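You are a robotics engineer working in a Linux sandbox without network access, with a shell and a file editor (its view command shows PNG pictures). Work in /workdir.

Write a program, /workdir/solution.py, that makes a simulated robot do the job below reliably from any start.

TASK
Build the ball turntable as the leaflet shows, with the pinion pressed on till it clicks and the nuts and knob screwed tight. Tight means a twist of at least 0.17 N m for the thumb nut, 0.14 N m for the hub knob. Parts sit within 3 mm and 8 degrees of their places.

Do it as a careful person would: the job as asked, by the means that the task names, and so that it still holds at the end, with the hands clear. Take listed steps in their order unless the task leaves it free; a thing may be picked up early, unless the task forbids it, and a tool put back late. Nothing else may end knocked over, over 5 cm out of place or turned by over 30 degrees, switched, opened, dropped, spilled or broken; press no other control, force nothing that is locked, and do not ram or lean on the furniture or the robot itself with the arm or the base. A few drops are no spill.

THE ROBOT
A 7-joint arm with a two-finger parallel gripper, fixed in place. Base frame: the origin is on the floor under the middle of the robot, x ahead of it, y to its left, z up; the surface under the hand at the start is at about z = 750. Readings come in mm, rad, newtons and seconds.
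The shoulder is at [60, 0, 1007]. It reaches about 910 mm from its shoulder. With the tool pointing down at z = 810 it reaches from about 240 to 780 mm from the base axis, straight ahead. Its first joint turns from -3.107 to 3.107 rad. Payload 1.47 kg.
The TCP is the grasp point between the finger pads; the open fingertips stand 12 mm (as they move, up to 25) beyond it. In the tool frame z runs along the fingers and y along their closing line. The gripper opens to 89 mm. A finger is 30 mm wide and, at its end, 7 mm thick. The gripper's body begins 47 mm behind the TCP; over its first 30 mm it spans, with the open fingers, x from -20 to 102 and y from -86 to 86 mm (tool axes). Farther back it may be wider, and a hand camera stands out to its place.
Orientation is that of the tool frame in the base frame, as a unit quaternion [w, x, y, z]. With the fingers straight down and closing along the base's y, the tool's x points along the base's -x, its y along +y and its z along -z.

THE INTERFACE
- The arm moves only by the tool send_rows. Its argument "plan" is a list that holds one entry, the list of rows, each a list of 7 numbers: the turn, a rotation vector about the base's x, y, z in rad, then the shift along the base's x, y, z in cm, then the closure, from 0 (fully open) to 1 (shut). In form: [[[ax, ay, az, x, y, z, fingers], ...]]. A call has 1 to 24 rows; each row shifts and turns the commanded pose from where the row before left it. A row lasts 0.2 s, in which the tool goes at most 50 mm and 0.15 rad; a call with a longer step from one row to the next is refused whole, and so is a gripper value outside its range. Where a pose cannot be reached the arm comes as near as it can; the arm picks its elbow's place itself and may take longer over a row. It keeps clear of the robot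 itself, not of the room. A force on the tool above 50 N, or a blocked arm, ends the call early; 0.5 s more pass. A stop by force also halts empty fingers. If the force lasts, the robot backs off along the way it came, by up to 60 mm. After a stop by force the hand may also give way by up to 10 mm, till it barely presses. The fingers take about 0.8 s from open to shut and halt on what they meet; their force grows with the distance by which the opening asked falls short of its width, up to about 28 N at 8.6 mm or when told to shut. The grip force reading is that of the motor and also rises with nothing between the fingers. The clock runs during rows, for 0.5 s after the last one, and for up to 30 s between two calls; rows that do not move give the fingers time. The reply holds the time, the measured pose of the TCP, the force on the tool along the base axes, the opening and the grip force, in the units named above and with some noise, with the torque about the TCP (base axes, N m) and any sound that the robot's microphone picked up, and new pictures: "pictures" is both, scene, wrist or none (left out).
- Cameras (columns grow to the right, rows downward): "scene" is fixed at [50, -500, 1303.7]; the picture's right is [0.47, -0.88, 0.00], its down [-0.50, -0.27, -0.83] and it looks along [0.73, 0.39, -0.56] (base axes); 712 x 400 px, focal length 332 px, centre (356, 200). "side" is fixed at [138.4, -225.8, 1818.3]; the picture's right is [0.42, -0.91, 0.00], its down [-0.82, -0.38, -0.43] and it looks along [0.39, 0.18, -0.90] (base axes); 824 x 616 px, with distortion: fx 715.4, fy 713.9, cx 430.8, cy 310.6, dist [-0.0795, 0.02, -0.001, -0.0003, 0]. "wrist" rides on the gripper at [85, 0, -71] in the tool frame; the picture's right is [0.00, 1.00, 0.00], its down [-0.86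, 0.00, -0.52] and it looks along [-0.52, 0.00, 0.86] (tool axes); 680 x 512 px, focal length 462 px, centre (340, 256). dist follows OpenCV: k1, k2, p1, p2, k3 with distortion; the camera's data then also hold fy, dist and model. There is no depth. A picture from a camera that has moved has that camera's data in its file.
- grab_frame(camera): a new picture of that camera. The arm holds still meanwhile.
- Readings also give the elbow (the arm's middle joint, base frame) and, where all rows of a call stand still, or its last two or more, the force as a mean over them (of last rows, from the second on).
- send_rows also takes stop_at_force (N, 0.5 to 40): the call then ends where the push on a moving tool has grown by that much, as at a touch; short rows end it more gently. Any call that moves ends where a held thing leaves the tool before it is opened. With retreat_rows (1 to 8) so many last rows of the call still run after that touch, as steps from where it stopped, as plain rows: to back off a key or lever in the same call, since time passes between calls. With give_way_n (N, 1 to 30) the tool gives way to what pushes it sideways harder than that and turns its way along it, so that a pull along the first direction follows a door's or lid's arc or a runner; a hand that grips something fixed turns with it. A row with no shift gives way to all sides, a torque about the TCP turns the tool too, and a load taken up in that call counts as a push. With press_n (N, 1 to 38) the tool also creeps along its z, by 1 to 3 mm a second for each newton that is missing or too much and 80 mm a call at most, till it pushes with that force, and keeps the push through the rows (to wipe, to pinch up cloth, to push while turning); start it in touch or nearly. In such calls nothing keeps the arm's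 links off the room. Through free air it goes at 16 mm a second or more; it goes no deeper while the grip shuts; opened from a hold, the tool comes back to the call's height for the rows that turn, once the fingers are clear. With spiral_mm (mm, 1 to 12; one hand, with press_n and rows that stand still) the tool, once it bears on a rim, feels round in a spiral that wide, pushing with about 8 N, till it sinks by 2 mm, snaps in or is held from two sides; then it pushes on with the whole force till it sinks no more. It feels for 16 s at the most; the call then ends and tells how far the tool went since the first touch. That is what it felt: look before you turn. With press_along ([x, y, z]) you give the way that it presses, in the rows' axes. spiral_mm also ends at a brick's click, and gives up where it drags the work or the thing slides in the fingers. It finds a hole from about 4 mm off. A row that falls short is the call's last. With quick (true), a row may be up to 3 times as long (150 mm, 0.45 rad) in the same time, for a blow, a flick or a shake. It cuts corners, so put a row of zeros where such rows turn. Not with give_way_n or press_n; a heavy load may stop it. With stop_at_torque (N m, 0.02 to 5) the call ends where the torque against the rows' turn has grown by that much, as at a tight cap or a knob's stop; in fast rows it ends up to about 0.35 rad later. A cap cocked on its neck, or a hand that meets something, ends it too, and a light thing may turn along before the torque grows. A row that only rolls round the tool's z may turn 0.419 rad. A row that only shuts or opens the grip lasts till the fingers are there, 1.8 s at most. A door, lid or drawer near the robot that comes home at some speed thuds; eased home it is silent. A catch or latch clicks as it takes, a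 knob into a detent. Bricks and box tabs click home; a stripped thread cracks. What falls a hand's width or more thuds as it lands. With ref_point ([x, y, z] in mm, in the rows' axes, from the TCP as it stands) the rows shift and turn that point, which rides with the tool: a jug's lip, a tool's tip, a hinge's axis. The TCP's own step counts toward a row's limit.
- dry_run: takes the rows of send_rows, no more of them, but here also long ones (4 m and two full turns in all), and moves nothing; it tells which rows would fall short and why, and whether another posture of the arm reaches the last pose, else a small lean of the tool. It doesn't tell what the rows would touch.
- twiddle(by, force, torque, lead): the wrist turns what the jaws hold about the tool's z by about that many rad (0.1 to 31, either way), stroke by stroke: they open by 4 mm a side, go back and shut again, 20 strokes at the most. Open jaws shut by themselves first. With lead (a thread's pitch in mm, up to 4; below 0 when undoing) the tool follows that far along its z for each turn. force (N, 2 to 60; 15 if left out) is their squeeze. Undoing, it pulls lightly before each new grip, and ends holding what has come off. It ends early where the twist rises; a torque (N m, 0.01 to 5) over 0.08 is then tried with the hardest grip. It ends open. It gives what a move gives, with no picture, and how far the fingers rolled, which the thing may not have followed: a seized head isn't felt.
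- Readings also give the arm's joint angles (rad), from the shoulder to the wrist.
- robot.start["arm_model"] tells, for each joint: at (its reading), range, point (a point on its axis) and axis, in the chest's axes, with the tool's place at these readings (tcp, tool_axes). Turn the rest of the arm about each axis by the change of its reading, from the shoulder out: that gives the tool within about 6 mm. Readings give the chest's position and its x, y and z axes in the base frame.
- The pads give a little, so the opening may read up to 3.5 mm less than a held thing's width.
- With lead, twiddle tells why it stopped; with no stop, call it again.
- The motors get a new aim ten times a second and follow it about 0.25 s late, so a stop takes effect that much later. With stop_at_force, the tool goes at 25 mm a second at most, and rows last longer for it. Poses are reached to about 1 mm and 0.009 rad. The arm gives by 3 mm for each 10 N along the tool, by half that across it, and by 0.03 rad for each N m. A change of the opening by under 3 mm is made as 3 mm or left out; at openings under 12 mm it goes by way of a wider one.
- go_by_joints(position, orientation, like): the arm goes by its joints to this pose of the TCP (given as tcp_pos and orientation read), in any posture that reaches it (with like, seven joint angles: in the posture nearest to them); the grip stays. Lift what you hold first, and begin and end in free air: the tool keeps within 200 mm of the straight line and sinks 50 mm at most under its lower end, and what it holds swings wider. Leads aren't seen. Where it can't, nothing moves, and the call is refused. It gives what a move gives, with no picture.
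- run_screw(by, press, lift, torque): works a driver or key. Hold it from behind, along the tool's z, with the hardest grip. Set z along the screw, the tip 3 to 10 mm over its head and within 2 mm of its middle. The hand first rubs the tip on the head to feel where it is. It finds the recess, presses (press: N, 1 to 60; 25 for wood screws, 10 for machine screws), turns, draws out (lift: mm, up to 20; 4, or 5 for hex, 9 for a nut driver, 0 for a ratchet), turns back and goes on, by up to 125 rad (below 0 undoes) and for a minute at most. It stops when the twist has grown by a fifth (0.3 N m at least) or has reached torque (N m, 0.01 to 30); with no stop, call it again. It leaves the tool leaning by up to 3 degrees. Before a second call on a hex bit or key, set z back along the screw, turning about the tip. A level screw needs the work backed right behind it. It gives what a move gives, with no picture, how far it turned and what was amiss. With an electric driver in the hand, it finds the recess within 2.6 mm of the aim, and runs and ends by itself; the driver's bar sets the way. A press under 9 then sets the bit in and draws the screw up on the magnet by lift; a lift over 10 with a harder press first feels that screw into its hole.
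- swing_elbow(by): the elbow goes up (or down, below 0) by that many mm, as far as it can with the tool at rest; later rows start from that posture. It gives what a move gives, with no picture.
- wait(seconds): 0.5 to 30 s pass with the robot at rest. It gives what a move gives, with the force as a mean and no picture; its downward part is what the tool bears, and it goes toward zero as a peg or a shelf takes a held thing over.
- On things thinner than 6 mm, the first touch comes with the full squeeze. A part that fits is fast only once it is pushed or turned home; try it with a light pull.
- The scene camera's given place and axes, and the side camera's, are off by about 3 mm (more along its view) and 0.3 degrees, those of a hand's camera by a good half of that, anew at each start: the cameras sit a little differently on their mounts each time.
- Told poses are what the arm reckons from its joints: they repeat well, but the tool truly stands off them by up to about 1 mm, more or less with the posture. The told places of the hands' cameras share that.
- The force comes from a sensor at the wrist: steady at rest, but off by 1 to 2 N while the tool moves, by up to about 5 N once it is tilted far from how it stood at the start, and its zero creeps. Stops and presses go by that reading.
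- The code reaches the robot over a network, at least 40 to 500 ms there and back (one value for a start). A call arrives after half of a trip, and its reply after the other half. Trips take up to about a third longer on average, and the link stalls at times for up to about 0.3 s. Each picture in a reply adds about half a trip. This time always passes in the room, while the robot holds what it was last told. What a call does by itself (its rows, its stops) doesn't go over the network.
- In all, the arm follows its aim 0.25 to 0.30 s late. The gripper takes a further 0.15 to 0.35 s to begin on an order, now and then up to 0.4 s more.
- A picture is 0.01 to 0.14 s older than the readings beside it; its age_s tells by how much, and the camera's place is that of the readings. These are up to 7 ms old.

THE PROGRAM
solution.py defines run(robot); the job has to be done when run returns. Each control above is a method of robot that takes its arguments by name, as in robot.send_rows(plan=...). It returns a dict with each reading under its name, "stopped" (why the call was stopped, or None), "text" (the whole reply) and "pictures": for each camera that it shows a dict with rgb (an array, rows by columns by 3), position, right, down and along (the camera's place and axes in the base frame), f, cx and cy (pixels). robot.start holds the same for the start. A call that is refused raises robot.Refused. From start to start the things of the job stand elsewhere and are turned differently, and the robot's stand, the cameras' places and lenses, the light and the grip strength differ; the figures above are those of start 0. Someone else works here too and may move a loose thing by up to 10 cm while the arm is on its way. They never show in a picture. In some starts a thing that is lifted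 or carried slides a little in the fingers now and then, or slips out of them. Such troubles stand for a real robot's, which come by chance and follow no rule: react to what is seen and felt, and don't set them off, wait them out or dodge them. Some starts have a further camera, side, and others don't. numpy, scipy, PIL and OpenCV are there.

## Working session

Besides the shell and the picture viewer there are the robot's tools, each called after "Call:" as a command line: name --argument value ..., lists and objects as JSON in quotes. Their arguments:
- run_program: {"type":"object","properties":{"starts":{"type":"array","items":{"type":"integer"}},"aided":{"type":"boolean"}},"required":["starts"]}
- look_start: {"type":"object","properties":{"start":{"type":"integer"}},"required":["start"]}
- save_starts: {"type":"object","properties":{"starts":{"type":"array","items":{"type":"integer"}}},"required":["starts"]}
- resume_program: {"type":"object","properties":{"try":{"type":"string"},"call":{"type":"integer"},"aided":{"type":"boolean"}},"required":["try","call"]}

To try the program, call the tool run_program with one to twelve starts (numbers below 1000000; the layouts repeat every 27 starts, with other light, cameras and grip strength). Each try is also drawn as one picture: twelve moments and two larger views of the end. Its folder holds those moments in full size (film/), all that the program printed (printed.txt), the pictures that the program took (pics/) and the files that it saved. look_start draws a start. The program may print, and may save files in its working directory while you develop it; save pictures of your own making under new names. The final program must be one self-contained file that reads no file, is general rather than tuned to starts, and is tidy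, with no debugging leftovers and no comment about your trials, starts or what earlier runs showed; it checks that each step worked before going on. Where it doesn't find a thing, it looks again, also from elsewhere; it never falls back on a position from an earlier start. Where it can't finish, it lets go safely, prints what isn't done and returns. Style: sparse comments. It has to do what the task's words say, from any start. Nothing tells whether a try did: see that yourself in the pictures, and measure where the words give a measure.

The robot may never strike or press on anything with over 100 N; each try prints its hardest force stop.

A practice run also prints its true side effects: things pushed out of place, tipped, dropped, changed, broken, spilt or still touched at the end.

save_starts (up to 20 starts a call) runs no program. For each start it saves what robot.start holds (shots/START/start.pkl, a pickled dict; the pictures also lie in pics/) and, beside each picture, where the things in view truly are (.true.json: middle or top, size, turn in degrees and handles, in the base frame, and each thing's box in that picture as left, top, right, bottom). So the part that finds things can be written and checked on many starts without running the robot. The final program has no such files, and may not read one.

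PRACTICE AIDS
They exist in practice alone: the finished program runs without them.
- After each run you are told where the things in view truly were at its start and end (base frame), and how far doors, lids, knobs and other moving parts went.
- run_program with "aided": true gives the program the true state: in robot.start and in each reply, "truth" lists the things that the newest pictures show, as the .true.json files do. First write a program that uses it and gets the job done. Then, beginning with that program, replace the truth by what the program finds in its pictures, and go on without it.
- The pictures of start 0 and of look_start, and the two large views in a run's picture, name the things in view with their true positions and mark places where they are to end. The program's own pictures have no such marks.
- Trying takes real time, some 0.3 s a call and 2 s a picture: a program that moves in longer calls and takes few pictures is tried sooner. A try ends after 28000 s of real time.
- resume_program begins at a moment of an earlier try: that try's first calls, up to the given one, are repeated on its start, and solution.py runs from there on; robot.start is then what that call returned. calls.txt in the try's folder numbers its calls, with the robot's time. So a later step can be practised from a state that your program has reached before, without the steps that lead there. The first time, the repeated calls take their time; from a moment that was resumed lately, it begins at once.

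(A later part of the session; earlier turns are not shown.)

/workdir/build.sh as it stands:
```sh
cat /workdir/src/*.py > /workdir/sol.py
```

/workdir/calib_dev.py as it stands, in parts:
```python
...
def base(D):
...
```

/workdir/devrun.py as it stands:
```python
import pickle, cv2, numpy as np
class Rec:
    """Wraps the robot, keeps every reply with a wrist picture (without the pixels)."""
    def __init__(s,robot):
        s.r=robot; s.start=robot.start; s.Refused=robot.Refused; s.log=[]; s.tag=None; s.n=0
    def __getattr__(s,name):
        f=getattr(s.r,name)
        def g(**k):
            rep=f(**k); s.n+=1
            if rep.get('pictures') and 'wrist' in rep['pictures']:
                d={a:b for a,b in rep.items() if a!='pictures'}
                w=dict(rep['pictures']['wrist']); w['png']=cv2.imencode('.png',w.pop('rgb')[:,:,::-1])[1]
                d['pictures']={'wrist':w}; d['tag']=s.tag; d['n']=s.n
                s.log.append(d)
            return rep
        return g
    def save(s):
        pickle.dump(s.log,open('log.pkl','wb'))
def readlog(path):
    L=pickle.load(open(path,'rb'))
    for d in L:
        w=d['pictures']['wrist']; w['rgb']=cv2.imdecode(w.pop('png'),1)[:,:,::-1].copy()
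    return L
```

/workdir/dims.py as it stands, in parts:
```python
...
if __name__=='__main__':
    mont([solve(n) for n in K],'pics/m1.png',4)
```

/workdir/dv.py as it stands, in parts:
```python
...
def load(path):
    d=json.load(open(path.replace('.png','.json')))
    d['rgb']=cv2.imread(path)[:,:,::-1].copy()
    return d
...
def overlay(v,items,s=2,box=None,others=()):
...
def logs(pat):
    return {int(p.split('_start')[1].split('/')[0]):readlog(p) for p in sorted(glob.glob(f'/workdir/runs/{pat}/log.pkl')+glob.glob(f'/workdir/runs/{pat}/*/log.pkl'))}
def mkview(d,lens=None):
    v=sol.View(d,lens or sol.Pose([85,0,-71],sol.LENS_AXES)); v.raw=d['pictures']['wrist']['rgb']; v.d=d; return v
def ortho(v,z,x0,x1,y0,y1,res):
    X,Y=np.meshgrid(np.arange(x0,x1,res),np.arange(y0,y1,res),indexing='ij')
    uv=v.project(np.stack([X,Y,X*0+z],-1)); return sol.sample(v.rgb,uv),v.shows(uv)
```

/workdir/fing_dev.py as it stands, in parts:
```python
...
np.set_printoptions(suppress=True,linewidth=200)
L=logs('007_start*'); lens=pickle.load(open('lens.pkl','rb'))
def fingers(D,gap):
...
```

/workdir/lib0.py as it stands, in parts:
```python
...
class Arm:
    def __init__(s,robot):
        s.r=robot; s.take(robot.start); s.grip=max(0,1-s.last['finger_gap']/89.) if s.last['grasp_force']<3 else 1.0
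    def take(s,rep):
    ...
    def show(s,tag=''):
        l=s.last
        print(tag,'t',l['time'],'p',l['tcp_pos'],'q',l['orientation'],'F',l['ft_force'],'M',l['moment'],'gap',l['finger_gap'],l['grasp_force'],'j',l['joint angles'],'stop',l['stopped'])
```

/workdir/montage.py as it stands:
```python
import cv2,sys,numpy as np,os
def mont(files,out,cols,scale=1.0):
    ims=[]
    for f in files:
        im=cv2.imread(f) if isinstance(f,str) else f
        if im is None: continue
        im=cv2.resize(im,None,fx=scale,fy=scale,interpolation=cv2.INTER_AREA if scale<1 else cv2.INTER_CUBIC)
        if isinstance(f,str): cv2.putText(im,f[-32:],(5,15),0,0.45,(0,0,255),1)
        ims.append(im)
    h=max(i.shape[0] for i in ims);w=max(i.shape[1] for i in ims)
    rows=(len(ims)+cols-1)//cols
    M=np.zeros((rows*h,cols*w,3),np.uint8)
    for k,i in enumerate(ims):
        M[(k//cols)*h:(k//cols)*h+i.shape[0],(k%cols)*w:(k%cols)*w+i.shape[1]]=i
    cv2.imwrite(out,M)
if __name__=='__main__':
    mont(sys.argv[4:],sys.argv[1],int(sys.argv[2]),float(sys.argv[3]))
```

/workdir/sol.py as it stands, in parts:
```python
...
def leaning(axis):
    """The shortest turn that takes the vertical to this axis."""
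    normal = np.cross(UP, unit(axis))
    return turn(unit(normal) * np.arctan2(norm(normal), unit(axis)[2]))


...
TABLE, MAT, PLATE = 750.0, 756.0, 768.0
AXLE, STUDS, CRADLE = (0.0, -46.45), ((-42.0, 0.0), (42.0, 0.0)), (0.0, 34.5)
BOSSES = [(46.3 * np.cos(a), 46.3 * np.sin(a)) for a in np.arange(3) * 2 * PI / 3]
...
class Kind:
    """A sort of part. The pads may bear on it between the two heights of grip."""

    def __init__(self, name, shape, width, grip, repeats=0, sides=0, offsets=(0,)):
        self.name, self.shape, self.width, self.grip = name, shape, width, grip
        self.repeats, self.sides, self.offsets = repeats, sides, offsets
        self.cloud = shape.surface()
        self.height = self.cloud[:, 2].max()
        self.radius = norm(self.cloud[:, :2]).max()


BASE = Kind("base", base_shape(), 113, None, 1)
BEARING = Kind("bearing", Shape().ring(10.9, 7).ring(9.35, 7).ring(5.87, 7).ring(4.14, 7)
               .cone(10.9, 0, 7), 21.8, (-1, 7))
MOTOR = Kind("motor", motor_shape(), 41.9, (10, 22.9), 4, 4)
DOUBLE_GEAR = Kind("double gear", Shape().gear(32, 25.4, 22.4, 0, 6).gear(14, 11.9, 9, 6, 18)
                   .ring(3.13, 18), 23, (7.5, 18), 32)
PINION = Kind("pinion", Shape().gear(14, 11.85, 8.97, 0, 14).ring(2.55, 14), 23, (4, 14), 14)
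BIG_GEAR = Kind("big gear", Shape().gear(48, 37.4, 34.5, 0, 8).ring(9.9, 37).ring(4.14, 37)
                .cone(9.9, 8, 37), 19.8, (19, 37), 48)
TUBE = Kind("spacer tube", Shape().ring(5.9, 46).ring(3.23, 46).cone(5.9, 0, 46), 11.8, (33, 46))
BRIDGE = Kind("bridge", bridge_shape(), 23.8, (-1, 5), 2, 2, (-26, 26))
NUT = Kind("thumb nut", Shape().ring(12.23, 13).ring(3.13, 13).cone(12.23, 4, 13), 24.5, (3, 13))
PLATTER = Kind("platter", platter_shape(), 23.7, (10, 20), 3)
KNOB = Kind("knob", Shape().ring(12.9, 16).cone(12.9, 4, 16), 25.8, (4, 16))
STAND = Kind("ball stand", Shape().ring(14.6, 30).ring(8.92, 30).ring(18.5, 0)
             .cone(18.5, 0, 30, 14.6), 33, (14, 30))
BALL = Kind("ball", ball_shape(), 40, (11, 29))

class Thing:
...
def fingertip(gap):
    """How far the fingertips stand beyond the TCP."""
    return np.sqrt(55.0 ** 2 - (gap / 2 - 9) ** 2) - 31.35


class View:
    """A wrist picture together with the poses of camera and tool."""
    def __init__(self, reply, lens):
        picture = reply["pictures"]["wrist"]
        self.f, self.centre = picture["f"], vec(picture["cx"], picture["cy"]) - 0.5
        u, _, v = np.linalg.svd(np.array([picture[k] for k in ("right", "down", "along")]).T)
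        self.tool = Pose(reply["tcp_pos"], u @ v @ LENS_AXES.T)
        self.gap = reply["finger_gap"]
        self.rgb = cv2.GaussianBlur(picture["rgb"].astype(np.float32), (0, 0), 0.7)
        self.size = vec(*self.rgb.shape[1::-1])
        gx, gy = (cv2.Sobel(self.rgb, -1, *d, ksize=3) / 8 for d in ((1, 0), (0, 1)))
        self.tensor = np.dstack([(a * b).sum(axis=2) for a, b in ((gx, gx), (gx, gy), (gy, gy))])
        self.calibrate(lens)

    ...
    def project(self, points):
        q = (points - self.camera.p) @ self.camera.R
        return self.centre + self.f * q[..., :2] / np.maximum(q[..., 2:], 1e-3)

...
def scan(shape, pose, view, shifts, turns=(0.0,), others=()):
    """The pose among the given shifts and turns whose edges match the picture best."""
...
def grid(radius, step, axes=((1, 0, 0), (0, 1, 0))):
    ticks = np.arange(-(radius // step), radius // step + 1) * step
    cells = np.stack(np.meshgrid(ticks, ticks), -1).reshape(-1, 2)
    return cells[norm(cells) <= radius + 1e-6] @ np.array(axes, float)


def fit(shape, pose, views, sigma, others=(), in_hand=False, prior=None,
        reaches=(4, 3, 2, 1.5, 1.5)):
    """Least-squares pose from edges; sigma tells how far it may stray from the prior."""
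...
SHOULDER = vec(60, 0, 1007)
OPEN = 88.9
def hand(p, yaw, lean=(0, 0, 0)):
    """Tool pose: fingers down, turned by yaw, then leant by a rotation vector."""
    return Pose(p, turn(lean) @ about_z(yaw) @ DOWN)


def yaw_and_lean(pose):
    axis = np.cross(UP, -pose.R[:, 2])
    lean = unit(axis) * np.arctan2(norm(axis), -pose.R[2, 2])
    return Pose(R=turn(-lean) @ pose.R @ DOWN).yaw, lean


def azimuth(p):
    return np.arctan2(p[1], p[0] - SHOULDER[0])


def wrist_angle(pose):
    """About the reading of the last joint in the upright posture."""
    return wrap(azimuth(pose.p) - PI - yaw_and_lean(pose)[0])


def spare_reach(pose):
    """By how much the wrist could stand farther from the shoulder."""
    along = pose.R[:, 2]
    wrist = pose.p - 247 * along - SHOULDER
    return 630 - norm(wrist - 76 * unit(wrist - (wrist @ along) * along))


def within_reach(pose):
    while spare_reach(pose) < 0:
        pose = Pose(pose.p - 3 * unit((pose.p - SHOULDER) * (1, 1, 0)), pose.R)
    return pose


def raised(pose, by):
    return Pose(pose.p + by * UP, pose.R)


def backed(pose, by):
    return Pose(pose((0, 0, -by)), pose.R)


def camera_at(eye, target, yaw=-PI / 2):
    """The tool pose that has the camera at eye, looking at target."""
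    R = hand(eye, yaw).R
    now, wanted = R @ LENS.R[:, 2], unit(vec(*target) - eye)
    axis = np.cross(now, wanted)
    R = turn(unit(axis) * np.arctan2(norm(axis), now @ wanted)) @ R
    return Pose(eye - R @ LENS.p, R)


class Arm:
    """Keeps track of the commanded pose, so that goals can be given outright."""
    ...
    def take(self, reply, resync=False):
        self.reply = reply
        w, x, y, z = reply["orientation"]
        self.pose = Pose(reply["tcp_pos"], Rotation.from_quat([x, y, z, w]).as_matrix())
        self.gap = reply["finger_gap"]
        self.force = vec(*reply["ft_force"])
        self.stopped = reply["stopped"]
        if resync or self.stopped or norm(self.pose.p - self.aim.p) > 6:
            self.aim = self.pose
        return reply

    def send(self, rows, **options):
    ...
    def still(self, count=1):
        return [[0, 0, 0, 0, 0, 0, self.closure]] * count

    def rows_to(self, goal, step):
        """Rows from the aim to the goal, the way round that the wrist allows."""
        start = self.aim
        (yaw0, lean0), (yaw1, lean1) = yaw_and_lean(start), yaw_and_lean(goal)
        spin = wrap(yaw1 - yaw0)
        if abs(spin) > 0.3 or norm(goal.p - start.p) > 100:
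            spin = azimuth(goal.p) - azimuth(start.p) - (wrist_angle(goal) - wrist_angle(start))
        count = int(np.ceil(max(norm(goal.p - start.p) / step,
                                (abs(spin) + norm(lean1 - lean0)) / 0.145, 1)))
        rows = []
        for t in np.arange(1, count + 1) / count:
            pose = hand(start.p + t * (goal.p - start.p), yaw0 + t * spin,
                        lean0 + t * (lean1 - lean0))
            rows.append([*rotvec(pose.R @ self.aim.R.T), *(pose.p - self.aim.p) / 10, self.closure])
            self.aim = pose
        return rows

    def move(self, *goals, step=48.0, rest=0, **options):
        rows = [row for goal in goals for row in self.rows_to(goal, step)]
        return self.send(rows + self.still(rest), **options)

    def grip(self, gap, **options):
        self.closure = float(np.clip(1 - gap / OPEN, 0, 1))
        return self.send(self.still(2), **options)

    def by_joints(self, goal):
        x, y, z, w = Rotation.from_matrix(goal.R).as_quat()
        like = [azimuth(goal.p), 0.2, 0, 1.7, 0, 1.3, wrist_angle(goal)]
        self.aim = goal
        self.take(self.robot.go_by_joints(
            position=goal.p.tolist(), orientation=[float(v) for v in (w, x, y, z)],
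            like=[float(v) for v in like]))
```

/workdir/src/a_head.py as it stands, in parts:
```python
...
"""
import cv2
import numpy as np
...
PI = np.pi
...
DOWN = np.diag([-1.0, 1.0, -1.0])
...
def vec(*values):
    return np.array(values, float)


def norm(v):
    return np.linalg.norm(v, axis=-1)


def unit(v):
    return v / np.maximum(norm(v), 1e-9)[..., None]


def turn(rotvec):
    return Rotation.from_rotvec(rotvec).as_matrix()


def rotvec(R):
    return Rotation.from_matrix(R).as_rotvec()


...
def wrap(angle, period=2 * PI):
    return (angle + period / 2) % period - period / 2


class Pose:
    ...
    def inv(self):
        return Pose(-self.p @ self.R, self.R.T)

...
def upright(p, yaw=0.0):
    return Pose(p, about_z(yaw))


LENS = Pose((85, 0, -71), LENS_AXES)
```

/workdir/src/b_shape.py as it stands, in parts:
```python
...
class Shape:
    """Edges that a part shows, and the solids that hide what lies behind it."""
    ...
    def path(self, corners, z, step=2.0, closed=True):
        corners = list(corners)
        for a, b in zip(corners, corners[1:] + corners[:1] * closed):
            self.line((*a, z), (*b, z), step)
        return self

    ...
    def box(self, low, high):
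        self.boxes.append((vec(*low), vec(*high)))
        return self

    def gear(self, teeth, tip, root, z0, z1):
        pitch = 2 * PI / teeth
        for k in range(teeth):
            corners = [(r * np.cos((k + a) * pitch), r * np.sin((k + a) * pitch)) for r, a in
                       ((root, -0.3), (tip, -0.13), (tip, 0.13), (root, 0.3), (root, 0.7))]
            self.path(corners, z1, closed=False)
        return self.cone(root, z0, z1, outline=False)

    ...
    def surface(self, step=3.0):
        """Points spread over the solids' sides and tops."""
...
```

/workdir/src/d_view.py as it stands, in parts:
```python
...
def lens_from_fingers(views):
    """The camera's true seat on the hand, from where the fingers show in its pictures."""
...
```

```bash
cd /workdir && sed -i 's/return self.cone(root, z0, z1, outline=False)/return self.cone(tip - 0.5, z0, z1, outline=False)/' src/b_shape.py && python - <<'E'
s=open('/workdir/src/c_parts.py').read()
s=s.replace('''    """A sort of part. The pads may bear on it between the two heights of grip."""

    def __init__(self, name, shape, width, grip, repeats=0, sides=0, offsets=(0,)):
        self.name, self.shape, self.width, self.grip = name, shape, width, grip
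''','''    """A sort of part. The pads bear on it between the heights of grip, and stay over ledge."""

    def __init__(self, name, shape, width, grip, repeats=0, sides=0, offsets=(0,), ledge=-5):
        self.name, self.shape, self.width, self.grip, self.ledge = name, shape, width, grip, ledge
''')
s=s.replace('41.9, (10, 22.9), 4, 4)','41.9, (12, 22.9), 4, 4, ledge=11)')
s=s.replace('23, (7.5, 18), 32)','23, (8, 18), 32, ledge=7.5)')
s=s.replace('19.8, (19, 37), 48)','19.8, (19, 37), 48, ledge=10)')
s=s.replace('23.7, (10, 20), 3)','23.7, (11, 20), 3, ledge=10.5)')
s=s.replace('40, (11, 29))','40, (10, 20))')
open('/workdir/src/c_parts.py','w').write(s)
E
cat > src/h_plan.py <<'E'


# ------------------------------------------------------------------- planning

# In the base's frame: the mat, and the room kept free for the leaflet and the bin.
MAT_CORNERS = vec(-122, -358), vec(147, 320)
KEEP_OUT = np.vstack([
    [(155 + 0.57 * z, y, z - 18) for z in range(0, 260, 10) for y in range(-270, 280, 10)],
    Shape().box((-135, -640, -18), (185, -428, 64)).surface(7)])


def hand_boxes(gap):
    """The half of the hand with y > 0, as boxes in the tool frame."""
    y, tip = gap / 2, fingertip(gap) + 1
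    return [((-16, y, tip - 20), (16, y + 7, tip)), ((-16, y, tip - 42), (16, y + 14, tip - 17)),
            ((-19, y + 4, -80), (19, y + 34, tip - 42)), ((-22, 0, -80), (102, 50, -47)),
            ((-50, 0, -300), (110, 60, -77))]


def clearance(tool, boxes, cloud):
    P = tool.inv()(cloud)
    P[:, 1] = abs(P[:, 1])
    P = P[(abs(P[:, 0] - 20) < 130) & (P[:, 1] < 130)]
    gaps = [norm(np.maximum(np.maximum(low - P, P - high), 0)).min(initial=30)
            for low, high in boxes]
    return min(gaps)


def spins(count):
    return [upright((0, 0, 0), a) for a in np.arange(count) * 2 * PI / count]


def grasps(kind):
    """Tool poses in the part's frame, each with a cost."""
    tip = fingertip(kind.width)
    leans = (0, 0.2, 0.4, 0.6) + ((0.95, 1.2) if kind is TUBE else ())
    for lean, shift, offset, height in itertools.product(
            sorted({*leans, *np.negative(leans)}), (0, -7, 7), kind.offsets,
            np.arange(kind.grip[0], kind.grip[1] - 4.9, 3)):
        R = DOWN @ turn((0, lean, 0))
        tool = Pose(vec(offset, 0, height) - R @ (shift, 0, tip), R)
        if tool([(-15, 0, tip), (15, 0, tip)])[:, 2].min() >= kind.ledge:
            yield tool, 40 * abs(lean) + 0.4 * abs(shift) + 0.8 * (height - kind.grip[0])


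def posture_cost(tool):
    """Infinite where the arm can't go; else least with the fingers down and room to spare."""
    lean, spare = np.arccos(np.clip(-tool.R[2, 2], -1, 1)), spare_reach(raised(tool, 30))
    wrist = wrist_angle(tool)
    if lean > 1.25 or spare < 0 or abs(wrist) > PI - 0.45:
        return np.inf
    outward = tool.R[:2, 2] @ unit((tool.p - SHOULDER)[:2])
    return 10 * lean + 20 * max(-outward, 0) + 0.2 * max(15 - spare, 0) + max(abs(wrist) - 1.8, 0)


def room_cost(room):
    return np.inf if room < 1.5 else 30 / room - 1
E
sed -i 's/^import cv2/import itertools\n\nimport cv2/' src/a_head.py
cat > src/i_hand.py <<'E'


class Trouble(Exception):
    """A step went wrong and has to be tried afresh."""


class Seat:
    """Where a part belongs, in the base's frame, and how it gets there."""

    def __init__(self, kind, at, z, entry, turns=24, drops=(0,)):
        self.kind, self.pose, self.entry = kind, upright((*at, z)), entry
        self.turns, self.drops = turns, drops
        self.thing = None


class Bench:
    """What is known of the things on the table, and the hand's ways of dealing with them."""

    def __init__(self, robot):
        self.robot, self.arm = robot, Arm(robot)
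        self.lens = LENS
        self.base = None
        self.things = []
        self.held = self.hold = None

    def cloud(self, near, radius=200, without=None):
        parts = [t.pose(t.kind.cloud) for t in [self.base] + self.things
                 if t is not without and t is not self.held]
        cloud = np.vstack(parts + [self.base.pose(KEEP_OUT)])
        return cloud[norm(cloud[:, :2] - near[:2]) < radius]

    def floor(self, points):
        xy = self.base.pose.inv()(points)[..., :2]
        on_mat = np.all((xy > MAT_CORNERS[0]) & (xy < MAT_CORNERS[1]), axis=-1)
        return np.where(on_mat, MAT, TABLE)

    def hiders(self, thing, view):
        near = [(t.kind.shape, t.pose) for t in [self.base] + self.things
                if t is not thing and t is not self.held
                and norm(t.pose.p - thing.pose.p) < t.kind.radius + thing.kind.radius + 80]
        return near + ([(self.held.kind.shape, view.tool @ self.hold)] if self.held else [])

    def look(self, *goals):
        return View(self.arm.move(*goals, rest=2, pictures="wrist"), self.lens)

    def route(self, goal):
        """Up, across and down, no higher than the things on the way call for."""
        start, boxes = self.arm.aim, hand_boxes(self.arm.gap)
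        if self.held:
            P = self.hold(self.held.kind.cloud)
            boxes.append(((P[:, 0].min(), 0, P[:, 2].min()), abs(P).max(axis=0) * (0, 1, 0)
                          + P.max(axis=0) * (1, 0, 1)))
        cloud = self.cloud((start.p + goal.p) / 2, norm(goal.p - start.p) / 2 + 200)[::2]
        for z in np.arange(max(start.p[2], goal.p[2]), 1100, 15):
            ends = [within_reach(raised(pose, z - pose.p[2])) for pose in (start, goal)]
            if all(clearance(pose, boxes, cloud) > 14 for pose in between(*ends, 20)):
                return [*ends, goal]
        return [within_reach(raised(pose, 1100 - pose.p[2])) for pose in (start, goal)] + [goal]

    def go(self, goal):
        view = self.look(*self.route(goal))
        if norm(self.arm.pose.p - goal.p) > 4:
            raise Trouble("the arm didn't get there")
        return view

    def placing(self, target, hold, seat, cloud):
        """The cheapest way to bring a part so held to the target: cost, its pose, drop."""
        kind, best = seat.kind, (np.inf, None, 0)
        boxes = hand_boxes(kind.width) + hand_boxes(kind.width + 7)[:3]
        for drop in seat.drops:
            for spin in spins(seat.turns):
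                pose = raised(target @ spin, drop)
                tool = pose @ hold.inv()
                cost = posture_cost(tool) + drop + 0.7 * abs(wrap(yaw_and_lean(tool)[0] + 2))
                cost += np.inf if spare_reach(raised(tool, seat.entry + 10 - drop)) < 0 else 0
                if cost < best[0]:
                    cost += room_cost(clearance(tool, boxes, cloud))
                    best = min(best, (cost, target @ spin, drop), key=lambda b: b[0])
        return best

    def plan_grasp(self, thing, seat, shun=()):
        """The tool pose and opening to take the thing with, fit for the seat if one is given."""
        kind, options = thing.kind, []
        cloud = self.cloud(thing.pose.p, without=thing)
        for index, (grasp, cost) in enumerate(grasps(kind)):
            for spin in spins(kind.sides or 24):
                tool = thing.pose @ spin @ grasp
                extra = sum(15 * max(0, 1 - norm(rotvec(tool.R @ R.T))) for R in shun)
                options.append((cost + posture_cost(tool) + extra, index, tool))
        best, placings = (np.inf, None, None), {}
        if seat:
            target = self.base.pose @ seat.pose
            around = self.cloud(target.p, without=thing)
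        for cost, index, tool in sorted(options, key=lambda option: option[0]):
            if cost >= best[0]:
                break
            tips = tool([(x, y * (kind.width / 2 + k), fingertip(kind.width) - back)
                         for x, back in ((-15, 3), (-12, 0), (12, 0), (15, 3))
                         for y in (-1, 1) for k in (0, 14)])
            if (tips[:, 2] - self.floor(tips)).min() < 1.2:
                continue
            rooms = [(room_cost(clearance(tool, hand_boxes(kind.width + wider)
                                          + hand_boxes(kind.width)[:2], cloud)) + extra, wider)
                     for wider, extra in ((18, 0), (9, 3))]
            cost, opening = cost + min(rooms)[0], kind.width + min(rooms)[1]
            if seat and cost < best[0]:
                key = index if seat.turns == 24 else id(tool)
                if key not in placings:
                    placings[key] = self.placing(target, tool.inv() @ thing.pose, seat, around)[0]
                cost += placings[key]
            if cost < best[0]:
                best = (cost, tool, opening)
        return best[1:]
E
python - <<'E'
s=open('/workdir/src/f_arm.py').read()
a=s.index("    def rows_to"); b=s.index("    def move")
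s=s[:a]+'''    def rows_to(self, goal, step):
        rows = []
        for pose in between(self.aim, goal, step):
            rows.append([*rotvec(pose.R @ self.aim.R.T), *(pose.p - self.aim.p) / 10, self.closure])
            self.aim = pose
        return rows

'''+s[b:]
s=s.replace('''def camera_at(''','''def between(start, goal, step):
    """Poses from after start up to goal, turning the way round that the wrist allows."""
    (yaw0, lean0), (yaw1, lean1) = yaw_and_lean(start), yaw_and_lean(goal)
    spin = wrap(yaw1 - yaw0)
    if abs(spin) > 0.3 or norm(goal.p - start.p) > 100:
        spin = azimuth(goal.p) - azimuth(start.p) - (wrist_angle(goal) - wrist_angle(start))
    count = int(np.ceil(max(norm(goal.p - start.p) / step,
                            (abs(spin) + norm(lean1 - lean0)) / 0.145, 1)))
    return [hand(start.p + t * (goal.p - start.p), yaw0 + t * spin, lean0 + t * (lean1 - lean0))
            for t in np.arange(1, count + 1) / count]


def camera_at(''')
open('/workdir/src/f_arm.py','w').write(s)
E
sh build.sh
cat > /tmp/p.py <<'E'
import sys; sys.path.insert(0,'/workdir')
from sol import *
import json,pickle,time,glob
np.set_printoptions(suppress=True,linewidth=200,precision=1)
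KN={'pancake stepper':MOTOR,'double gear':DOUBLE_GEAR,'ball bearing':BEARING,'big gear':BIG_GEAR,'spacer tube':TUBE,'bridge plate':BRIDGE,'round platter':PLATTER,'ball stand':STAND,'practice ball':BALL,'thumb nut':NUT}
def seats():
    S=[Seat(BEARING,AXLE,28,70,drops=(0,4,8,12)),Seat(MOTOR,CRADLE,0,8,1),Seat(DOUBLE_GEAR,(0,0),27.3,24),Seat(PINION,CRADLE,26,11),Seat(BIG_GEAR,AXLE,35,63)]
    S+=[Seat(TUBE,at,0,56,drops=(0,4,8,12,20,30,40)) for at in STUDS]+[Seat(BRIDGE,(0,0),46,10,2)]+[Seat(NUT,at,51,5) for at in STUDS]
    S+=[Seat(PLATTER,AXLE,72,26,3),Seat(KNOB,AXLE,92,6)]+[Seat(STAND,np.add(AXLE,at),77.7,4) for at in BOSSES]+[Seat(BALL,np.add(AXLE,at),105.5,3) for at in BOSSES]
    return S
for s in map(int,sys.argv[1:]):
    class R: start=pickle.load(open(f'/workdir/shots/{s}/start.pkl','rb'))
    b=Bench(R); T=json.load(open((glob.glob(f'/workdir/shots/{s}/pics/000_side.true.json')+glob.glob(f'/workdir/shots/{s}/pics/000_scene.true.json'))[0]))['things']
    for t in T:
        k=KN[t['name']]; b.things.append(Thing(k,upright((*t['centre'][:2],t['foot_top_z'][0]),np.radians(t['yaw'])+(PI/2 if k is MOTOR else 0))))
        if k is TUBE and t['tilt']>45: b.things[-1].pose=upright(t['centre'],np.radians(t['yaw']))@Pose((-23,0,0),turn((0,PI/2,0)))
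        if k is BRIDGE: b.base=Thing(BASE,upright((t['centre'][0]+42,t['centre'][1]-169,768)))
    b.things+=[Thing(PINION,b.base.pose@upright((-115,217,-12))),Thing(KNOB,b.base.pose@upright((103,-70,-12)))]
    for seat in seats():
        th=[t for t in b.things if t.kind is seat.kind and not t.placed][0]; t0=time.time()
        tool,op=b.plan_grasp(th,seat)
        if tool is None: print(s,seat.kind.name,'NONE')
        else:
            hold=tool.inv()@th.pose; tg=b.base.pose@seat.pose; c,po,dr=b.placing(tg,hold,seat,b.cloud(tg.p,without=th)); t2=po@hold.inv()
            print(s,f'{seat.kind.name:12}',th.pose.p,'yaw',np.degrees(yaw_and_lean(tool)[0]).round(),'lean',np.degrees(norm(yaw_and_lean(tool)[1])).round(),'hold',hold.p,round(op-seat.kind.width),'| place',round(c,1),np.degrees(yaw_and_lean(t2)[0]).round(),dr,round(time.time()-t0,1))
        th.pose=b.base.pose@seat.pose; th.placed=True
E
python /tmp/p.py 0 8 20
```

```text
0 bearing      [568. 215. 764.] yaw -75.0 lean 0.0 hold [ 0.   0.  25.6] 18 | place 8.6 -120.0 4 1.0
0 motor        [395. 332. 750.] yaw -116.0 lean 11.0 hold [-3. -0. 37.] 18 | place 11.8 90.0 0 0.0
0 double gear  [556. 279. 756.] yaw 118.0 lean 0.0 hold [ 0.   0.  31.6] 18 | place 2.6 -105.0 0 0.2
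0 pinion       [465. 203. 756.] yaw -75.0 lean 0.0 hold [-7.  -0.  27.6] 18 | place 8.9 -90.0 0 0.5
0 big gear     [658. 158. 756.] yaw -90.0 lean 0.0 hold [ 0.   0.  42.6] 18 | place 4.0 -120.0 0 0.4
0 spacer tube  [685. 280. 756.] yaw -90.0 lean 0.0 hold [ 7.   0.  56.6] 18 | place 8.4 180.0 0 1.8
0 spacer tube  [501.  77. 756.] yaw -107.0 lean 0.0 hold [-7.   0.  56.6] 18 | place 8.4 180.0 0 2.2
0 bridge NONE
0 thumb nut    [682.  30. 756.] yaw -105.0 lean 0.0 hold [ 0.   0.  29.6] 18 | place 5.1 -120.0 0 0.7
0 thumb nut    [682. -25. 756.] yaw -45.0 lean 0.0 hold [ 0.   0.  29.6] 18 | place 5.1 -120.0 0 0.8
0 platter      [ 640. -212.  756.] yaw 150.0 lean 0.0 hold [ 0.   0.  34.6] 18 | place 2.8 -120.0 0 0.5
0 knob         [683. -84. 756.] yaw 180.0 lean 0.0 hold [ 7.   0.  33.5] 18 | place 2.4 -120.0 0 1.1
0 ball stand   [ 695. -332.  756.] yaw 150.0 lean 11.0 hold [-2.8 -0.  36.9] 18 | place 5.0 -165.0 0 0.7
0 ball stand   [ 611. -339.  756.] yaw -169.0 lean 0.0 hold [ 0.   0.  37.1] 18 | place 2.3 -90.0 0 0.3
0 ball stand   [ 550. -346.  756.] yaw 174.0 lean 0.0 hold [ 0.   0.  37.1] 18 | place 2.1 -120.0 0 0.3
0 ball         [ 459. -102.  756.] yaw 16.0 lean 0.0 hold [ 0.   0.  32.5] 18 | place 2.9 -150.0 0 0.5
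0 ball         [ 409. -408.  750.] yaw -17.0 lean 0.0 hold [ 0.   0.  32.5] 18 | place 2.8 -90.0 0 0.4
0 ball         [ 502. -275.  756.] yaw -154.0 lean 0.0 hold [ 0.   0.  32.5] 18 | place 2.5 -120.0 0 0.3
8 bearing      [568. 415. 764.] yaw -105.0 lean 0.0 hold [ 0.   0.  25.6] 18 | place 8.6 -120.0 4 1.0
8 motor        [445. 525. 750.] yaw 121.0 lean 0.0 hold [ 0.   0.  37.3] 18 | place 3.8 -90.0 0 0.0
8 double gear  [586. 475. 756.] yaw -133.0 lean 0.0 hold [ 7.   0.  31.6] 18 | place 2.6 -105.0 0 0.2
8 pinion       [465. 403. 756.] yaw -75.0 lean 0.0 hold [-7.  -0.  27.6] 18 | place 8.9 -90.0 0 0.5
8 big gear     [658. 358. 756.] yaw -90.0 lean 0.0 hold [ 0.   0.  42.6] 18 | place 4.0 -120.0 0 0.4
8 spacer tube  [433.4 217.1 756. ] yaw 86.0 lean 36.0 hold [19.8  0.  42.8] 18 | place 18.9 -45.0 0 1.4
8 spacer tube  [685. 434. 756.] yaw -150.0 lean 11.0 hold [ 0.4  0.  55.9] 18 | place 15.2 -60.0 4 3.3
8 bridge NONE
8 thumb nut    [682. 230. 756.] yaw -105.0 lean 0.0 hold [ 0.   0.  29.6] 18 | place 5.1 -120.0 0 0.7
8 thumb nut    [682. 175. 756.] yaw -45.0 lean 0.0 hold [ 0.   0.  29.6] 18 | place 5.1 -120.0 0 0.8
8 platter      [666. -16. 756.] yaw -92.0 lean 0.0 hold [ 0.   0.  34.6] 18 | place 2.8 -120.0 0 0.2
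8 knob         [683. 116. 756.] yaw 180.0 lean 0.0 hold [ 7.   0.  33.5] 18 | place 2.4 -120.0 0 1.1
8 ball stand   [ 735. -140.  749.] yaw -62.0 lean 0.0 hold [ 0.   0.  37.1] 18 | place 2.4 -150.0 0 0.3
8 ball stand   [ 627. -132.  756.] yaw 165.0 lean 0.0 hold [ 0.   0.  37.1] 18 | place 2.3 -90.0 0 0.3
8 ball stand   [ 559. -132.  756.] yaw 165.0 lean 0.0 hold [ 0.   0.  37.1] 18 | place 2.1 -120.0 0 0.3
8 ball         [507.   6. 752.] yaw 85.0 lean 0.0 hold [ 0.   0.  32.5] 18 | place 2.9 -150.0 0 0.5
8 ball         [ 317. -118.  750.] yaw 110.0 lean 0.0 hold [ 0.   0.  32.5] 18 | place 2.8 -90.0 0 0.3
8 ball         [499. -79. 756.] yaw 107.0 lean 0.0 hold [ 0.   0.  32.5] 18 | place 2.5 -120.0 0 0.3
20 bearing      [618. 165. 764.] yaw -90.0 lean 0.0 hold [ 0.   0.  25.6] 18 | place 8.6 -120.0 4 1.1
20 motor        [561. 303. 750.] yaw -0.0 lean 0.0 hold [ 0.   0.  37.3] 18 | place 3.8 -90.0 0 0.0
20 double gear  [667. 242. 756.] yaw 141.0 lean 0.0 hold [ 0.   0.  31.6] 18 | place 2.6 -105.0 0 0.1
20 pinion       [515. 153. 756.] yaw -75.0 lean 0.0 hold [-7.   0.  27.6] 18 | place 8.9 -90.0 0 0.5
20 big gear     [708. 108. 756.] yaw -90.0 lean 0.0 hold [ 0.   0.  42.6] 18 | place 4.0 -120.0 0 0.5
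20 spacer tube  [735. 230. 756.] yaw -105.0 lean 11.0 hold [-6.6 -0.  55.9] 18 | place 12.1 180.0 0 2.5
20 spacer tube  [735. 184. 756.] yaw -30.0 lean 0.0 hold [-7.   0.  56.6] 18 | place 8.4 180.0 0 2.6
20 bridge NONE
20 thumb nut    [729.  -2. 756.] yaw -96.0 lean 0.0 hold [ 0.   0.  29.6] 18 | place 5.1 -120.0 0 0.7
20 thumb nut    [732. -75. 756.] yaw -45.0 lean 0.0 hold [ 0.   0.  29.6] 18 | place 5.1 -120.0 0 0.8
20 platter      [ 661. -275.  756.] yaw -157.0 lean 0.0 hold [ 0.   0.  34.6] 18 | place 2.8 -120.0 0 0.3
20 knob         [ 733. -134.  756.] yaw 180.0 lean 0.0 hold [ 7.   0.  33.5] 18 | place 2.4 -120.0 0 1.2
20 ball stand   [ 769. -380.  756.] yaw 160.0 lean 23.0 hold [ 0.4  0.  38.8] 18 | place 8.0 180.0 0 0.6
20 ball stand   [ 677. -382.  756.] yaw 0.0 lean 11.0 hold [ 2.8  0.  36.9] 18 | place 4.7 -90.0 0 0.9
20 ball stand   [ 609. -382.  756.] yaw 165.0 lean 0.0 hold [ 0.   0.  37.1] 18 | place 2.1 -120.0 0 0.3
20 ball         [ 518. -198.  756.] yaw 49.0 lean 0.0 hold [ 0.   0.  32.5] 18 | place 2.9 -150.0 0 0.5
20 ball         [ 409. -326.  750.] yaw 179.0 lean 0.0 hold [ 0.   0.  32.5] 18 | place 2.8 -90.0 0 0.3
20 ball         [ 538. -326.  756.] yaw 52.0 lean 0.0 hold [ 0.   0.  32.5] 18 | place 2.5 -120.0 0 0.3
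```

```bash
cd /workdir && cat >> src/i_hand.py <<'E'

    def refit_base(self, view):
        others = [(t.kind.shape, t.pose) for t in self.things if t.placed]
        others += [(self.held.kind.shape, view.tool @ self.hold)] if self.held else []
        found = fit(BASE.shape, self.base.pose, [view], (0.7, 0.7, 0.5, 0.002, 0.002, 0.002), others)
        if found.count > 40 and found.support > 0.4:
            self.base.pose = found.pose
        return found

    def measure(self, thing, views, radius):
        kind, view = thing.kind, views[-1]
        others = self.hiders(thing, view)
        step = min(2 * PI / max(kind.repeats, 1) / 5, 0.06)
        turns = np.arange(-2, 3) * step if kind.repeats else (0.0,)
        pose, _ = scan(kind.shape, thing.pose, view, grid(radius, 0.8), turns, others)
        return fit(kind.shape, pose, views, (3, 3, 0.7, 0.02, 0.02, 0.1), others)

    def measure_hold(self, view):
        kind = self.held.kind
        found = fit(kind.shape, self.hold, [view], (1.5, 0.3, 0.5, 0.005, 0.02, 0.05),
                    in_hand=True, reaches=(6, 4, 3, 2, 1.5, 1.5))
        self.hold = found.pose
        return found

    def pick(self, thing, seat):
        arm, kind = self.arm, thing.kind
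        tool, opening = self.plan_grasp(thing, seat)
        if tool is None:
            raise Trouble("no grasp")
        arm.closure = 0.0
        views = [self.go(backed(tool, 100))]
        thing.pose = self.measure(thing, views, 10).pose
        tool, opening = self.plan_grasp(thing, seat)
        grasp = thing.pose.inv() @ tool
        arm.closure = 1 - opening / OPEN
        views.append(self.go(backed(tool, kind.height - kind.grip[0] + 14)))
        found = self.measure(thing, views, 4)
        spin = 0 if kind.sides else wrap(thing.pose.yaw - found.pose.yaw)
        thing.pose = found.pose
        tool = thing.pose @ upright((0, 0, 0), spin) @ grasp
        arm.move(backed(tool, 10), tool, step=10, stop_at_force=6)
        if arm.stopped:
            raise Trouble("the hand met something")
        arm.grip(0)
        hold = arm.pose.inv() @ thing.pose
        self.held, self.hold = thing, Pose(hold.p * (1, 0, 1), hold.R)
        view = self.look(raised(arm.aim, 25))
        self.measure_hold(view)

    def line_up(self, seat, above=5):
        target = self.base.pose @ seat.pose
        _, pose, drop = self.placing(target, self.hold, seat, self.cloud(target.p))
        local = self.base.pose.inv() @ pose
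        view = self.go(raised(pose, seat.entry + above) @ self.hold.inv())
        for _ in range(3):
            self.measure_hold(view)
            self.refit_base(view)
            pose = upright(self.base.pose(local.p), self.base.pose.yaw + local.yaw)
            goal = raised(pose, seat.entry + above) @ self.hold.inv()
            miss = goal(self.hold.p) - view.tool(self.hold.p)
            if norm(miss[:2]) < 0.25:
                break
            view = self.look(goal)
        return pose @ self.hold.inv(), drop

    def let_go(self, wider=9, back=40):
        thing, self.held = self.held, None
        thing.pose = self.arm.pose @ self.hold
        self.arm.grip(thing.kind.width + wider)
        return self.look(within_reach(backed(self.arm.aim, back)))
E
sh build.sh
cat > devx.py <<'E'
"""dev helpers: logging wrappers round the real classes"""
import sys,pickle,json,time,traceback,os
sys.path.insert(0,'/workdir')
import sol
from sol import *
import dv
np.set_printoptions(suppress=True,linewidth=200,precision=2)
LOG=[]
def log(*a):
    s=' '.join(str(x) for x in a)
    open('log.txt','a').write(s+'\n')
def P(po): return f'{po.p} r{np.degrees(rotvec(leaning(po.R[:,2]*np.sign(po.R[2,2]))))[:2]} yaw {np.degrees(po.yaw if po.R[2,2]>0 else Pose(R=po.R@DOWN).yaw):.1f}'
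class Rec:
    def __init__(s,robot):
        s.r=robot; s.start=robot.start; s.Refused=robot.Refused; s.n=0; s.log=[]; s.tag=None
    def __getattr__(s,name):
        f=getattr(s.r,name)
        def g(**k):
            s.n+=1
            rep=f(**k); s.last=rep
            o={a:b for a,b in k.items() if a not in('plan','position','orientation','like')}
            extra=[l for l in rep['text'].split('\n') if l.split(':')[0] not in ('time','tcp_pos','orientation','ft_force','moment','finger_gap','grasp_force','joint angles','elbow','chest position','chest axes') and 'picture' not in l and l.strip()]
            log(f"  #{s.n} {name}",len(k['plan'][0]) if 'plan' in k else '',o or '',f"t={rep['time']:.0f}",np.array(rep['tcp_pos']),'F',np.array(rep['ft_force']),'M',np.array(rep['moment']),'gap',rep['finger_gap'],'g',rep['grasp_force'],'STOP '+str(rep['stopped']) if rep['stopped'] else '',' | '.join(extra)[:400])
            if rep.get('pictures') and 'wrist' in rep['pictures']:
                d={a:b for a,b in rep.items() if a!='pictures'}
                w=dict(rep['pictures']['wrist']); w['png']=cv2.imencode('.png',w.pop('rgb')[:,:,::-1])[1]
                d['pictures']={'wrist':w}; d['tag']=s.tag; d['n']=s.n
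                s.log.append(d)
            return rep
        return g
    def save(s): pickle.dump(s.log,open('log.pkl','wb'))
KINDS={k.name:k for k in (BASE,BEARING,MOTOR,DOUBLE_GEAR,PINION,BIG_GEAR,TUBE,BRIDGE,NUT,PLATTER,KNOB,STAND,BALL)}
KN={'pancake stepper':MOTOR,'double gear':DOUBLE_GEAR,'ball bearing':BEARING,'big gear':BIG_GEAR,'spacer tube':TUBE,'bridge plate':BRIDGE,'round platter':PLATTER,'ball stand':STAND,'practice ball':BALL,'thumb nut':NUT}
def dump(b,name):
    pk=lambda t:(t.kind.name,t.pose.p,t.pose.R,t.placed)
    pickle.dump(dict(lens=(b.lens.p,b.lens.R),base=pk(b.base),things=[pk(t) for t in b.things],held=b.things.index(b.held) if b.held else None,hold=(b.hold.p,b.hold.R) if b.held else None,aim=(b.arm.aim.p,b.arm.aim.R),closure=b.arm.closure,n=b.robot.n),open(f'state_{b.robot.n:03d}.pkl','wb'))
    log('== state',b.robot.n,name)
def restore(b,path):
    d=pickle.load(open(path,'rb'))
    def un(x):
        t=Thing(KINDS[x[0]],Pose(x[1],x[2])); t.placed=x[3]; return t
    b.lens=Pose(*d['lens']); b.base=un(d['base']); b.things=[un(x) for x in d['things']]
    if d['held'] is not None: b.held=b.things[d['held']]; b.hold=Pose(*d['hold'])
    b.arm.aim=Pose(*d['aim']); b.arm.closure=d['closure']; b.robot.n=d['n']
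COUNT=[0]
def snap(b,view,items,tag,others=()):
    COUNT[0]+=1
    im=dv.overlay(view,items,2,40,others)
    cv2.imwrite(f'ov_{b.robot.n:03d}_{COUNT[0]:03d}_{tag}.jpg',im)
class DevBench(Bench):
    def refit_base(s,view):
        f=super().refit_base(view); log('    base',P(f.pose),f'sup {f.support:.2f} n {f.count}'); return f
    def measure(s,thing,views,radius):
        f=super().measure(thing,views,radius); log('    meas',thing.kind.name,P(f.pose),f'sup {f.support:.2f} n {f.count}')
        snap(s,views[-1],[(thing.kind.shape,f.pose)],'m'); return f
    def measure_hold(s,view):
        f=super().measure_hold(view); log('    hold',P(f.pose),f'sup {f.support:.2f} n {f.count}','world',P(view.tool@f.pose))
        snap(s,view,[(s.held.kind.shape,view.tool@f.pose)],'h'); return f
def truth(rep,kind):
    for t in rep.get('truth') or []:
        if KN.get(t['name']) is kind: log('    TRUTH',t['name'],t['centre'],t['foot_top_z'],'tilt',t['tilt'],'yaw',t['yaw'])
def seats():
    S=[Seat(BEARING,AXLE,28,70,drops=(0,4,8,12)),Seat(MOTOR,CRADLE,0,8,1),Seat(DOUBLE_GEAR,(0,0),27.3,24),Seat(PINION,CRADLE,26,11),Seat(BIG_GEAR,AXLE,35,63)]
    S+=[Seat(TUBE,at,0,56,drops=(0,4,8,12,20,30,40)) for at in STUDS]+[Seat(BRIDGE,(0,0),46,10,2,drops=(1,3))]+[Seat(NUT,at,51,5) for at in STUDS]
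    S+=[Seat(PLATTER,AXLE,72,26,3),Seat(KNOB,AXLE,92,6)]+[Seat(STAND,np.add(AXLE,at),77.7,4) for at in BOSSES]+[Seat(BALL,np.add(AXLE,at),105.5,3) for at in BOSSES]
    return S
E
cat > /tmp/m.py <<'E'
import sys; sys.path.insert(0,'/workdir')
from dv import *
from sol import *
import json
L=logs('007_start*'); ims=[]
for s in L:
    T=[t for d in L[s] for t in d['truth'] if t['name']=='pancake stepper'][0]
    for d in L[s]:
        v=mkview(d)
        if d['tag']=='survey' and d is L[s][1] or d['tag']=='pancake stepper':
            if d['tag']=='survey':
                v=min([mkview(e) for e in L[s][:3]],key=lambda v:norm(v.project(vec(*T['centre']))-(340,200)))
            im,_=ortho(v,T['foot_top_z'][0]+20,T['centre'][0]-45,T['centre'][0]+45,T['centre'][1]-45,T['centre'][1]+45,.36)
            im=im[::-1,::-1,::-1].astype(np.uint8).copy(); cv2.putText(im,f"{s} {T['yaw']} {T['tilt']}",(3,15),0,.5,(0,0,255),1); ims.append(im)
mont(ims,'pics/m1.png',6)
E
python /tmp/m.py
```

```text
(no output)
```

View /workdir/pics/m1.png

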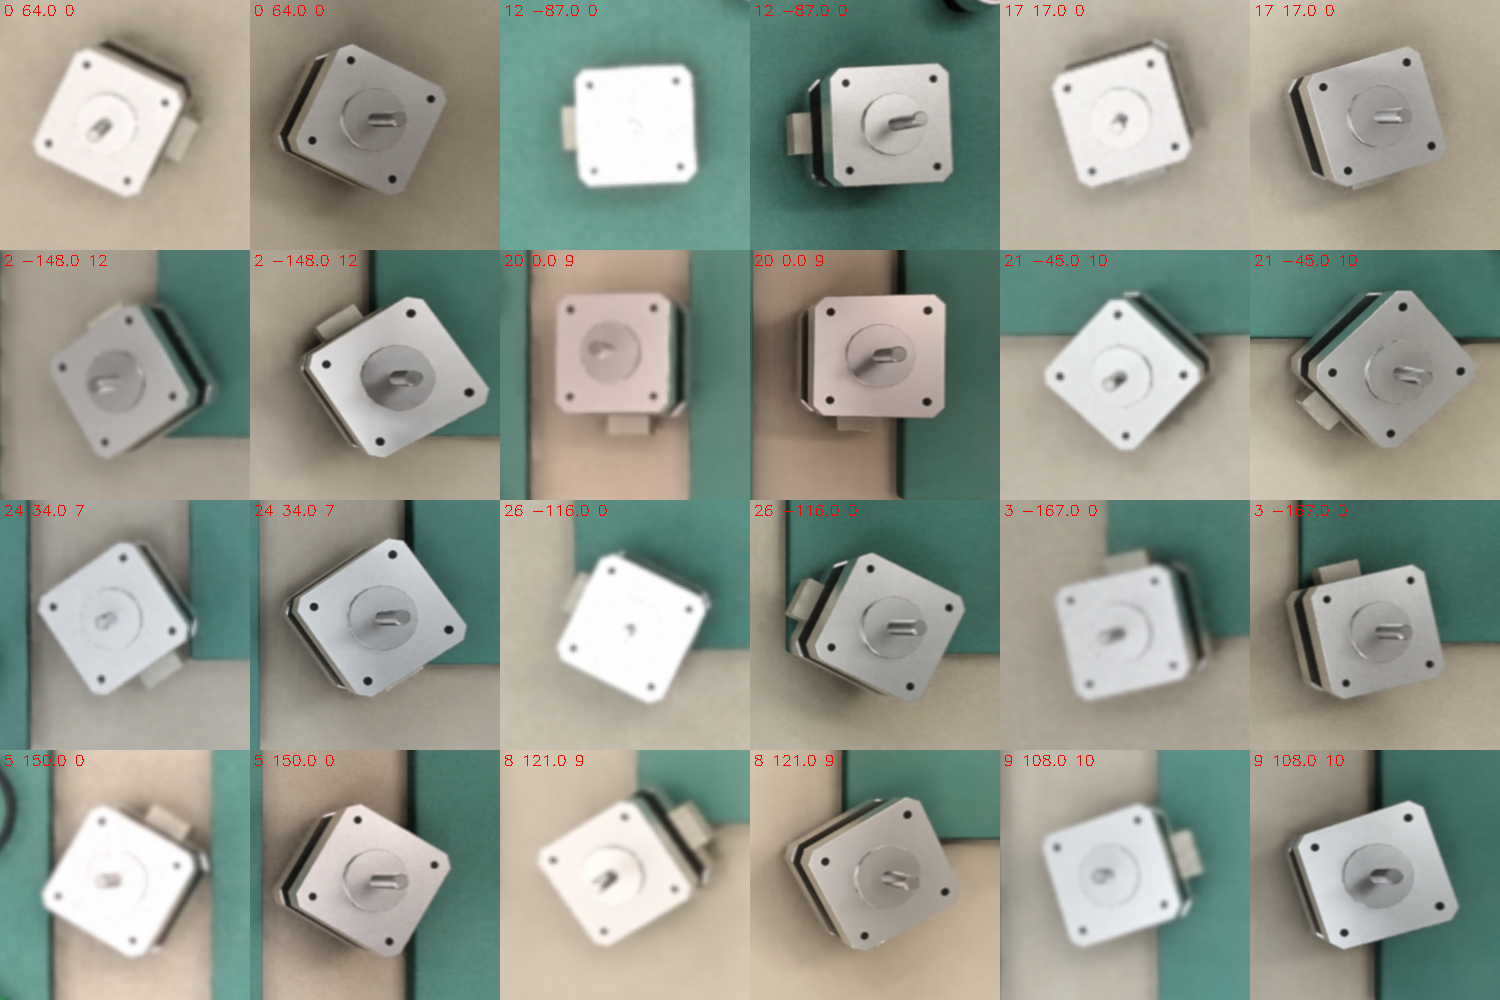

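```bash
cd /workdir && sed -i 's/abs(wrist) > PI - 0.45:/abs(wrist) > PI - 0.25 - 0.6 * lean:/' src/h_plan.py && sh build.sh && cat >> devx.py <<'E'
def setup(robot,extra=()):
    b=DevBench(robot); a=b.arm; T={}
    poses=[camera_at(vec(520,.65*y+60,1180),(550,y,750)) for y in (210,0,-210)]
    a.by_joints(poses[0]); views=[b.look(p) for p in poses]
    b.lens=lens_from_fingers(views); log('lens',b.lens.p)
    for t in robot.start['truth']:
        k=KN[t['name']]; th=Thing(k,upright((*t['centre'][:2],t['foot_top_z'][0]),np.radians(t['yaw'])+(PI/2 if k is MOTOR else 0))); b.things.append(th)
        if k is TUBE and t['tilt']>45: th.pose=upright(t['centre'],np.radians(t['yaw']))@Pose((-23,0,0),turn((0,PI/2,0)))
        if k is BRIDGE: b.base=Thing(BASE,upright((t['centre'][0]+42,t['centre'][1]-169,768)))
    b.things+=[Thing(k,upright(p)) for k,p in extra]
    v=b.look(hand(b.base.pose.p+(0,20,130),-PI/2))
    po,_=scan(BASE.shape,b.base.pose,v,grid(5,.7)); f=fit(BASE.shape,po,[v],(3,3,2,.003,.003,.02)); b.base.pose=f.pose; log('base',P(f.pose),f.support,f.count)
    return b
def slide(b,seat):
    a=b.arm; tool,drop=b.line_up(seat); th=b.held
    a.move(raised(tool,seat.entry-7),step=3,stop_at_force=4)
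    if a.stopped:
        a.send(a.still(6),press_n=8,spiral_mm=3,press_along=[0,0,-1])
    if a.pose.p[2]>tool.p[2]+drop+1:
        a.move(Pose([*a.aim.p[:2],tool.p[2]+drop-(1 if drop==0 else 0)],a.aim.R),step=5,stop_at_force=7)
    log('  left',(a.pose.p-tool.p),'drop',drop)
    return tool
def finish(b,seat):
    th=b.held; v=b.let_go(); th.placed=True; th.pose=upright(b.base.pose(seat.pose.p),th.pose.yaw); seat.thing=th
    b.refit_base(v); f=b.measure(th,[v],2); log('  seated',b.base.pose.inv()(f.pose.p)); truth(b.arm.reply,th.kind); dump(b,'after '+th.kind.name)
def nextthing(b,kind): return [t for t in b.things if t.kind is kind and not t.placed][0]
E
cat > solution.py <<'E'
import sys; sys.path.insert(0,'/workdir')
from devx import *
def run(robot):
    robot=Rec(robot)
    try:
        b=setup(robot,[(PINION,(465.3,203.5,756)),(KNOB,(682.8,-84,756))]); a=b.arm; S=seats()
        for gap in (88.9,25):
            a.closure=1-gap/88.9
            v=b.go(hand((370,0,790),-PI/2)); a.move(hand((370,0,755),-PI/2),step=1.5,stop_at_force=4,rest=0); robot.wait(seconds=1)
            a.move(hand((370,0,800),-PI/2))
        dump(b,'ready')
        for seat in S[:3]:
            b.pick(nextthing(b,seat.kind),seat); dump(b,'picked'); slide(b,seat); finish(b,seat)
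    except Exception: log(traceback.format_exc())
    robot.save()
E
```

```text
(no output)
```

Call:
run_program --starts '[0]' --aided true

```text
start 0: the program ran to its end; ended at 127 s after 53 calls; force stops 0; side effects: none; picture: runs/008_start0/film.png
truly, at the start (base frame, mm): pancake stepper middle [395.0, 332.0, 768.0], turned 64.0 degrees; double gear middle [556.0, 279.0, 765.0], turned -17.0 degrees; ball bearing middle [568.0, 215.0, 767.0], turned -90.0 degrees; big gear middle [658.0, 158.0, 774.0], turned -90.0 degrees; spacer tube middle [685.0, 280.0, 779.0], turned -90.0 degrees; spacer tube middle [501.0, 77.0, 779.0], turned 43.0 degrees; bridge plate middle [538.0, 155.0, 767.0], turned 0.0 degrees; round platter middle [640.0, -212.0, 766.0], turned -90.0 degrees; ball stand middle [695.0, -332.0, 771.0], turned -90.0 degrees; practice ball middle [459.0, -102.0, 776.0], turned -44.0 degrees; ball stand middle [611.0, -339.0, 771.0], turned 176.0 degrees; practice ball middle [409.0, -408.0, 770.0], turned 13.0 degrees; ball stand middle [550.0, -346.0, 771.0], turned -36.0 degrees; practice ball middle [502.0, -275.0, 776.0], turned -154.0 degrees; thumb nut middle [682.0, 30.0, 762.0], turned -90.0 degrees; thumb nut middle [682.0, -25.0, 762.0], turned -90.0 degrees
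truly, at the end (base frame, mm): pancake stepper middle [399.0, 331.0, 768.0], turned 61.0 degrees; double gear middle [580.0, -13.0, 804.0], turned -30.0 degrees; ball bearing middle [580.0, -60.0, 799.0], turned -134.0 degrees; big gear middle [658.0, 158.0, 774.0], turned -90.0 degrees; spacer tube middle [685.0, 280.0, 779.0], turned -90.0 degrees; spacer tube middle [501.0, 77.0, 779.0], turned 43.0 degrees; bridge plate middle [538.0, 155.0, 767.0], turned 0.0 degrees; round platter middle [640.0, -212.0, 766.0], turned -90.0 degrees; ball stand middle [695.0, -332.0, 771.0], turned -90.0 degrees; practice ball middle [459.0, -102.0, 776.0], turned -44.0 degrees; ball stand middle [611.0, -339.0, 771.0], turned 176.0 degrees; practice ball middle [409.0, -408.0, 770.0], turned 13.0 degrees; ball stand middle [550.0, -346.0, 771.0], turned -36.0 degrees; practice ball middle [502.0, -275.0, 776.0], turned -154.0 degrees; thumb nut middle [682.0, 30.0, 762.0], turned -90.0 degrees; thumb nut middle [682.0, -25.0, 762.0], turned -90.0 degrees
```

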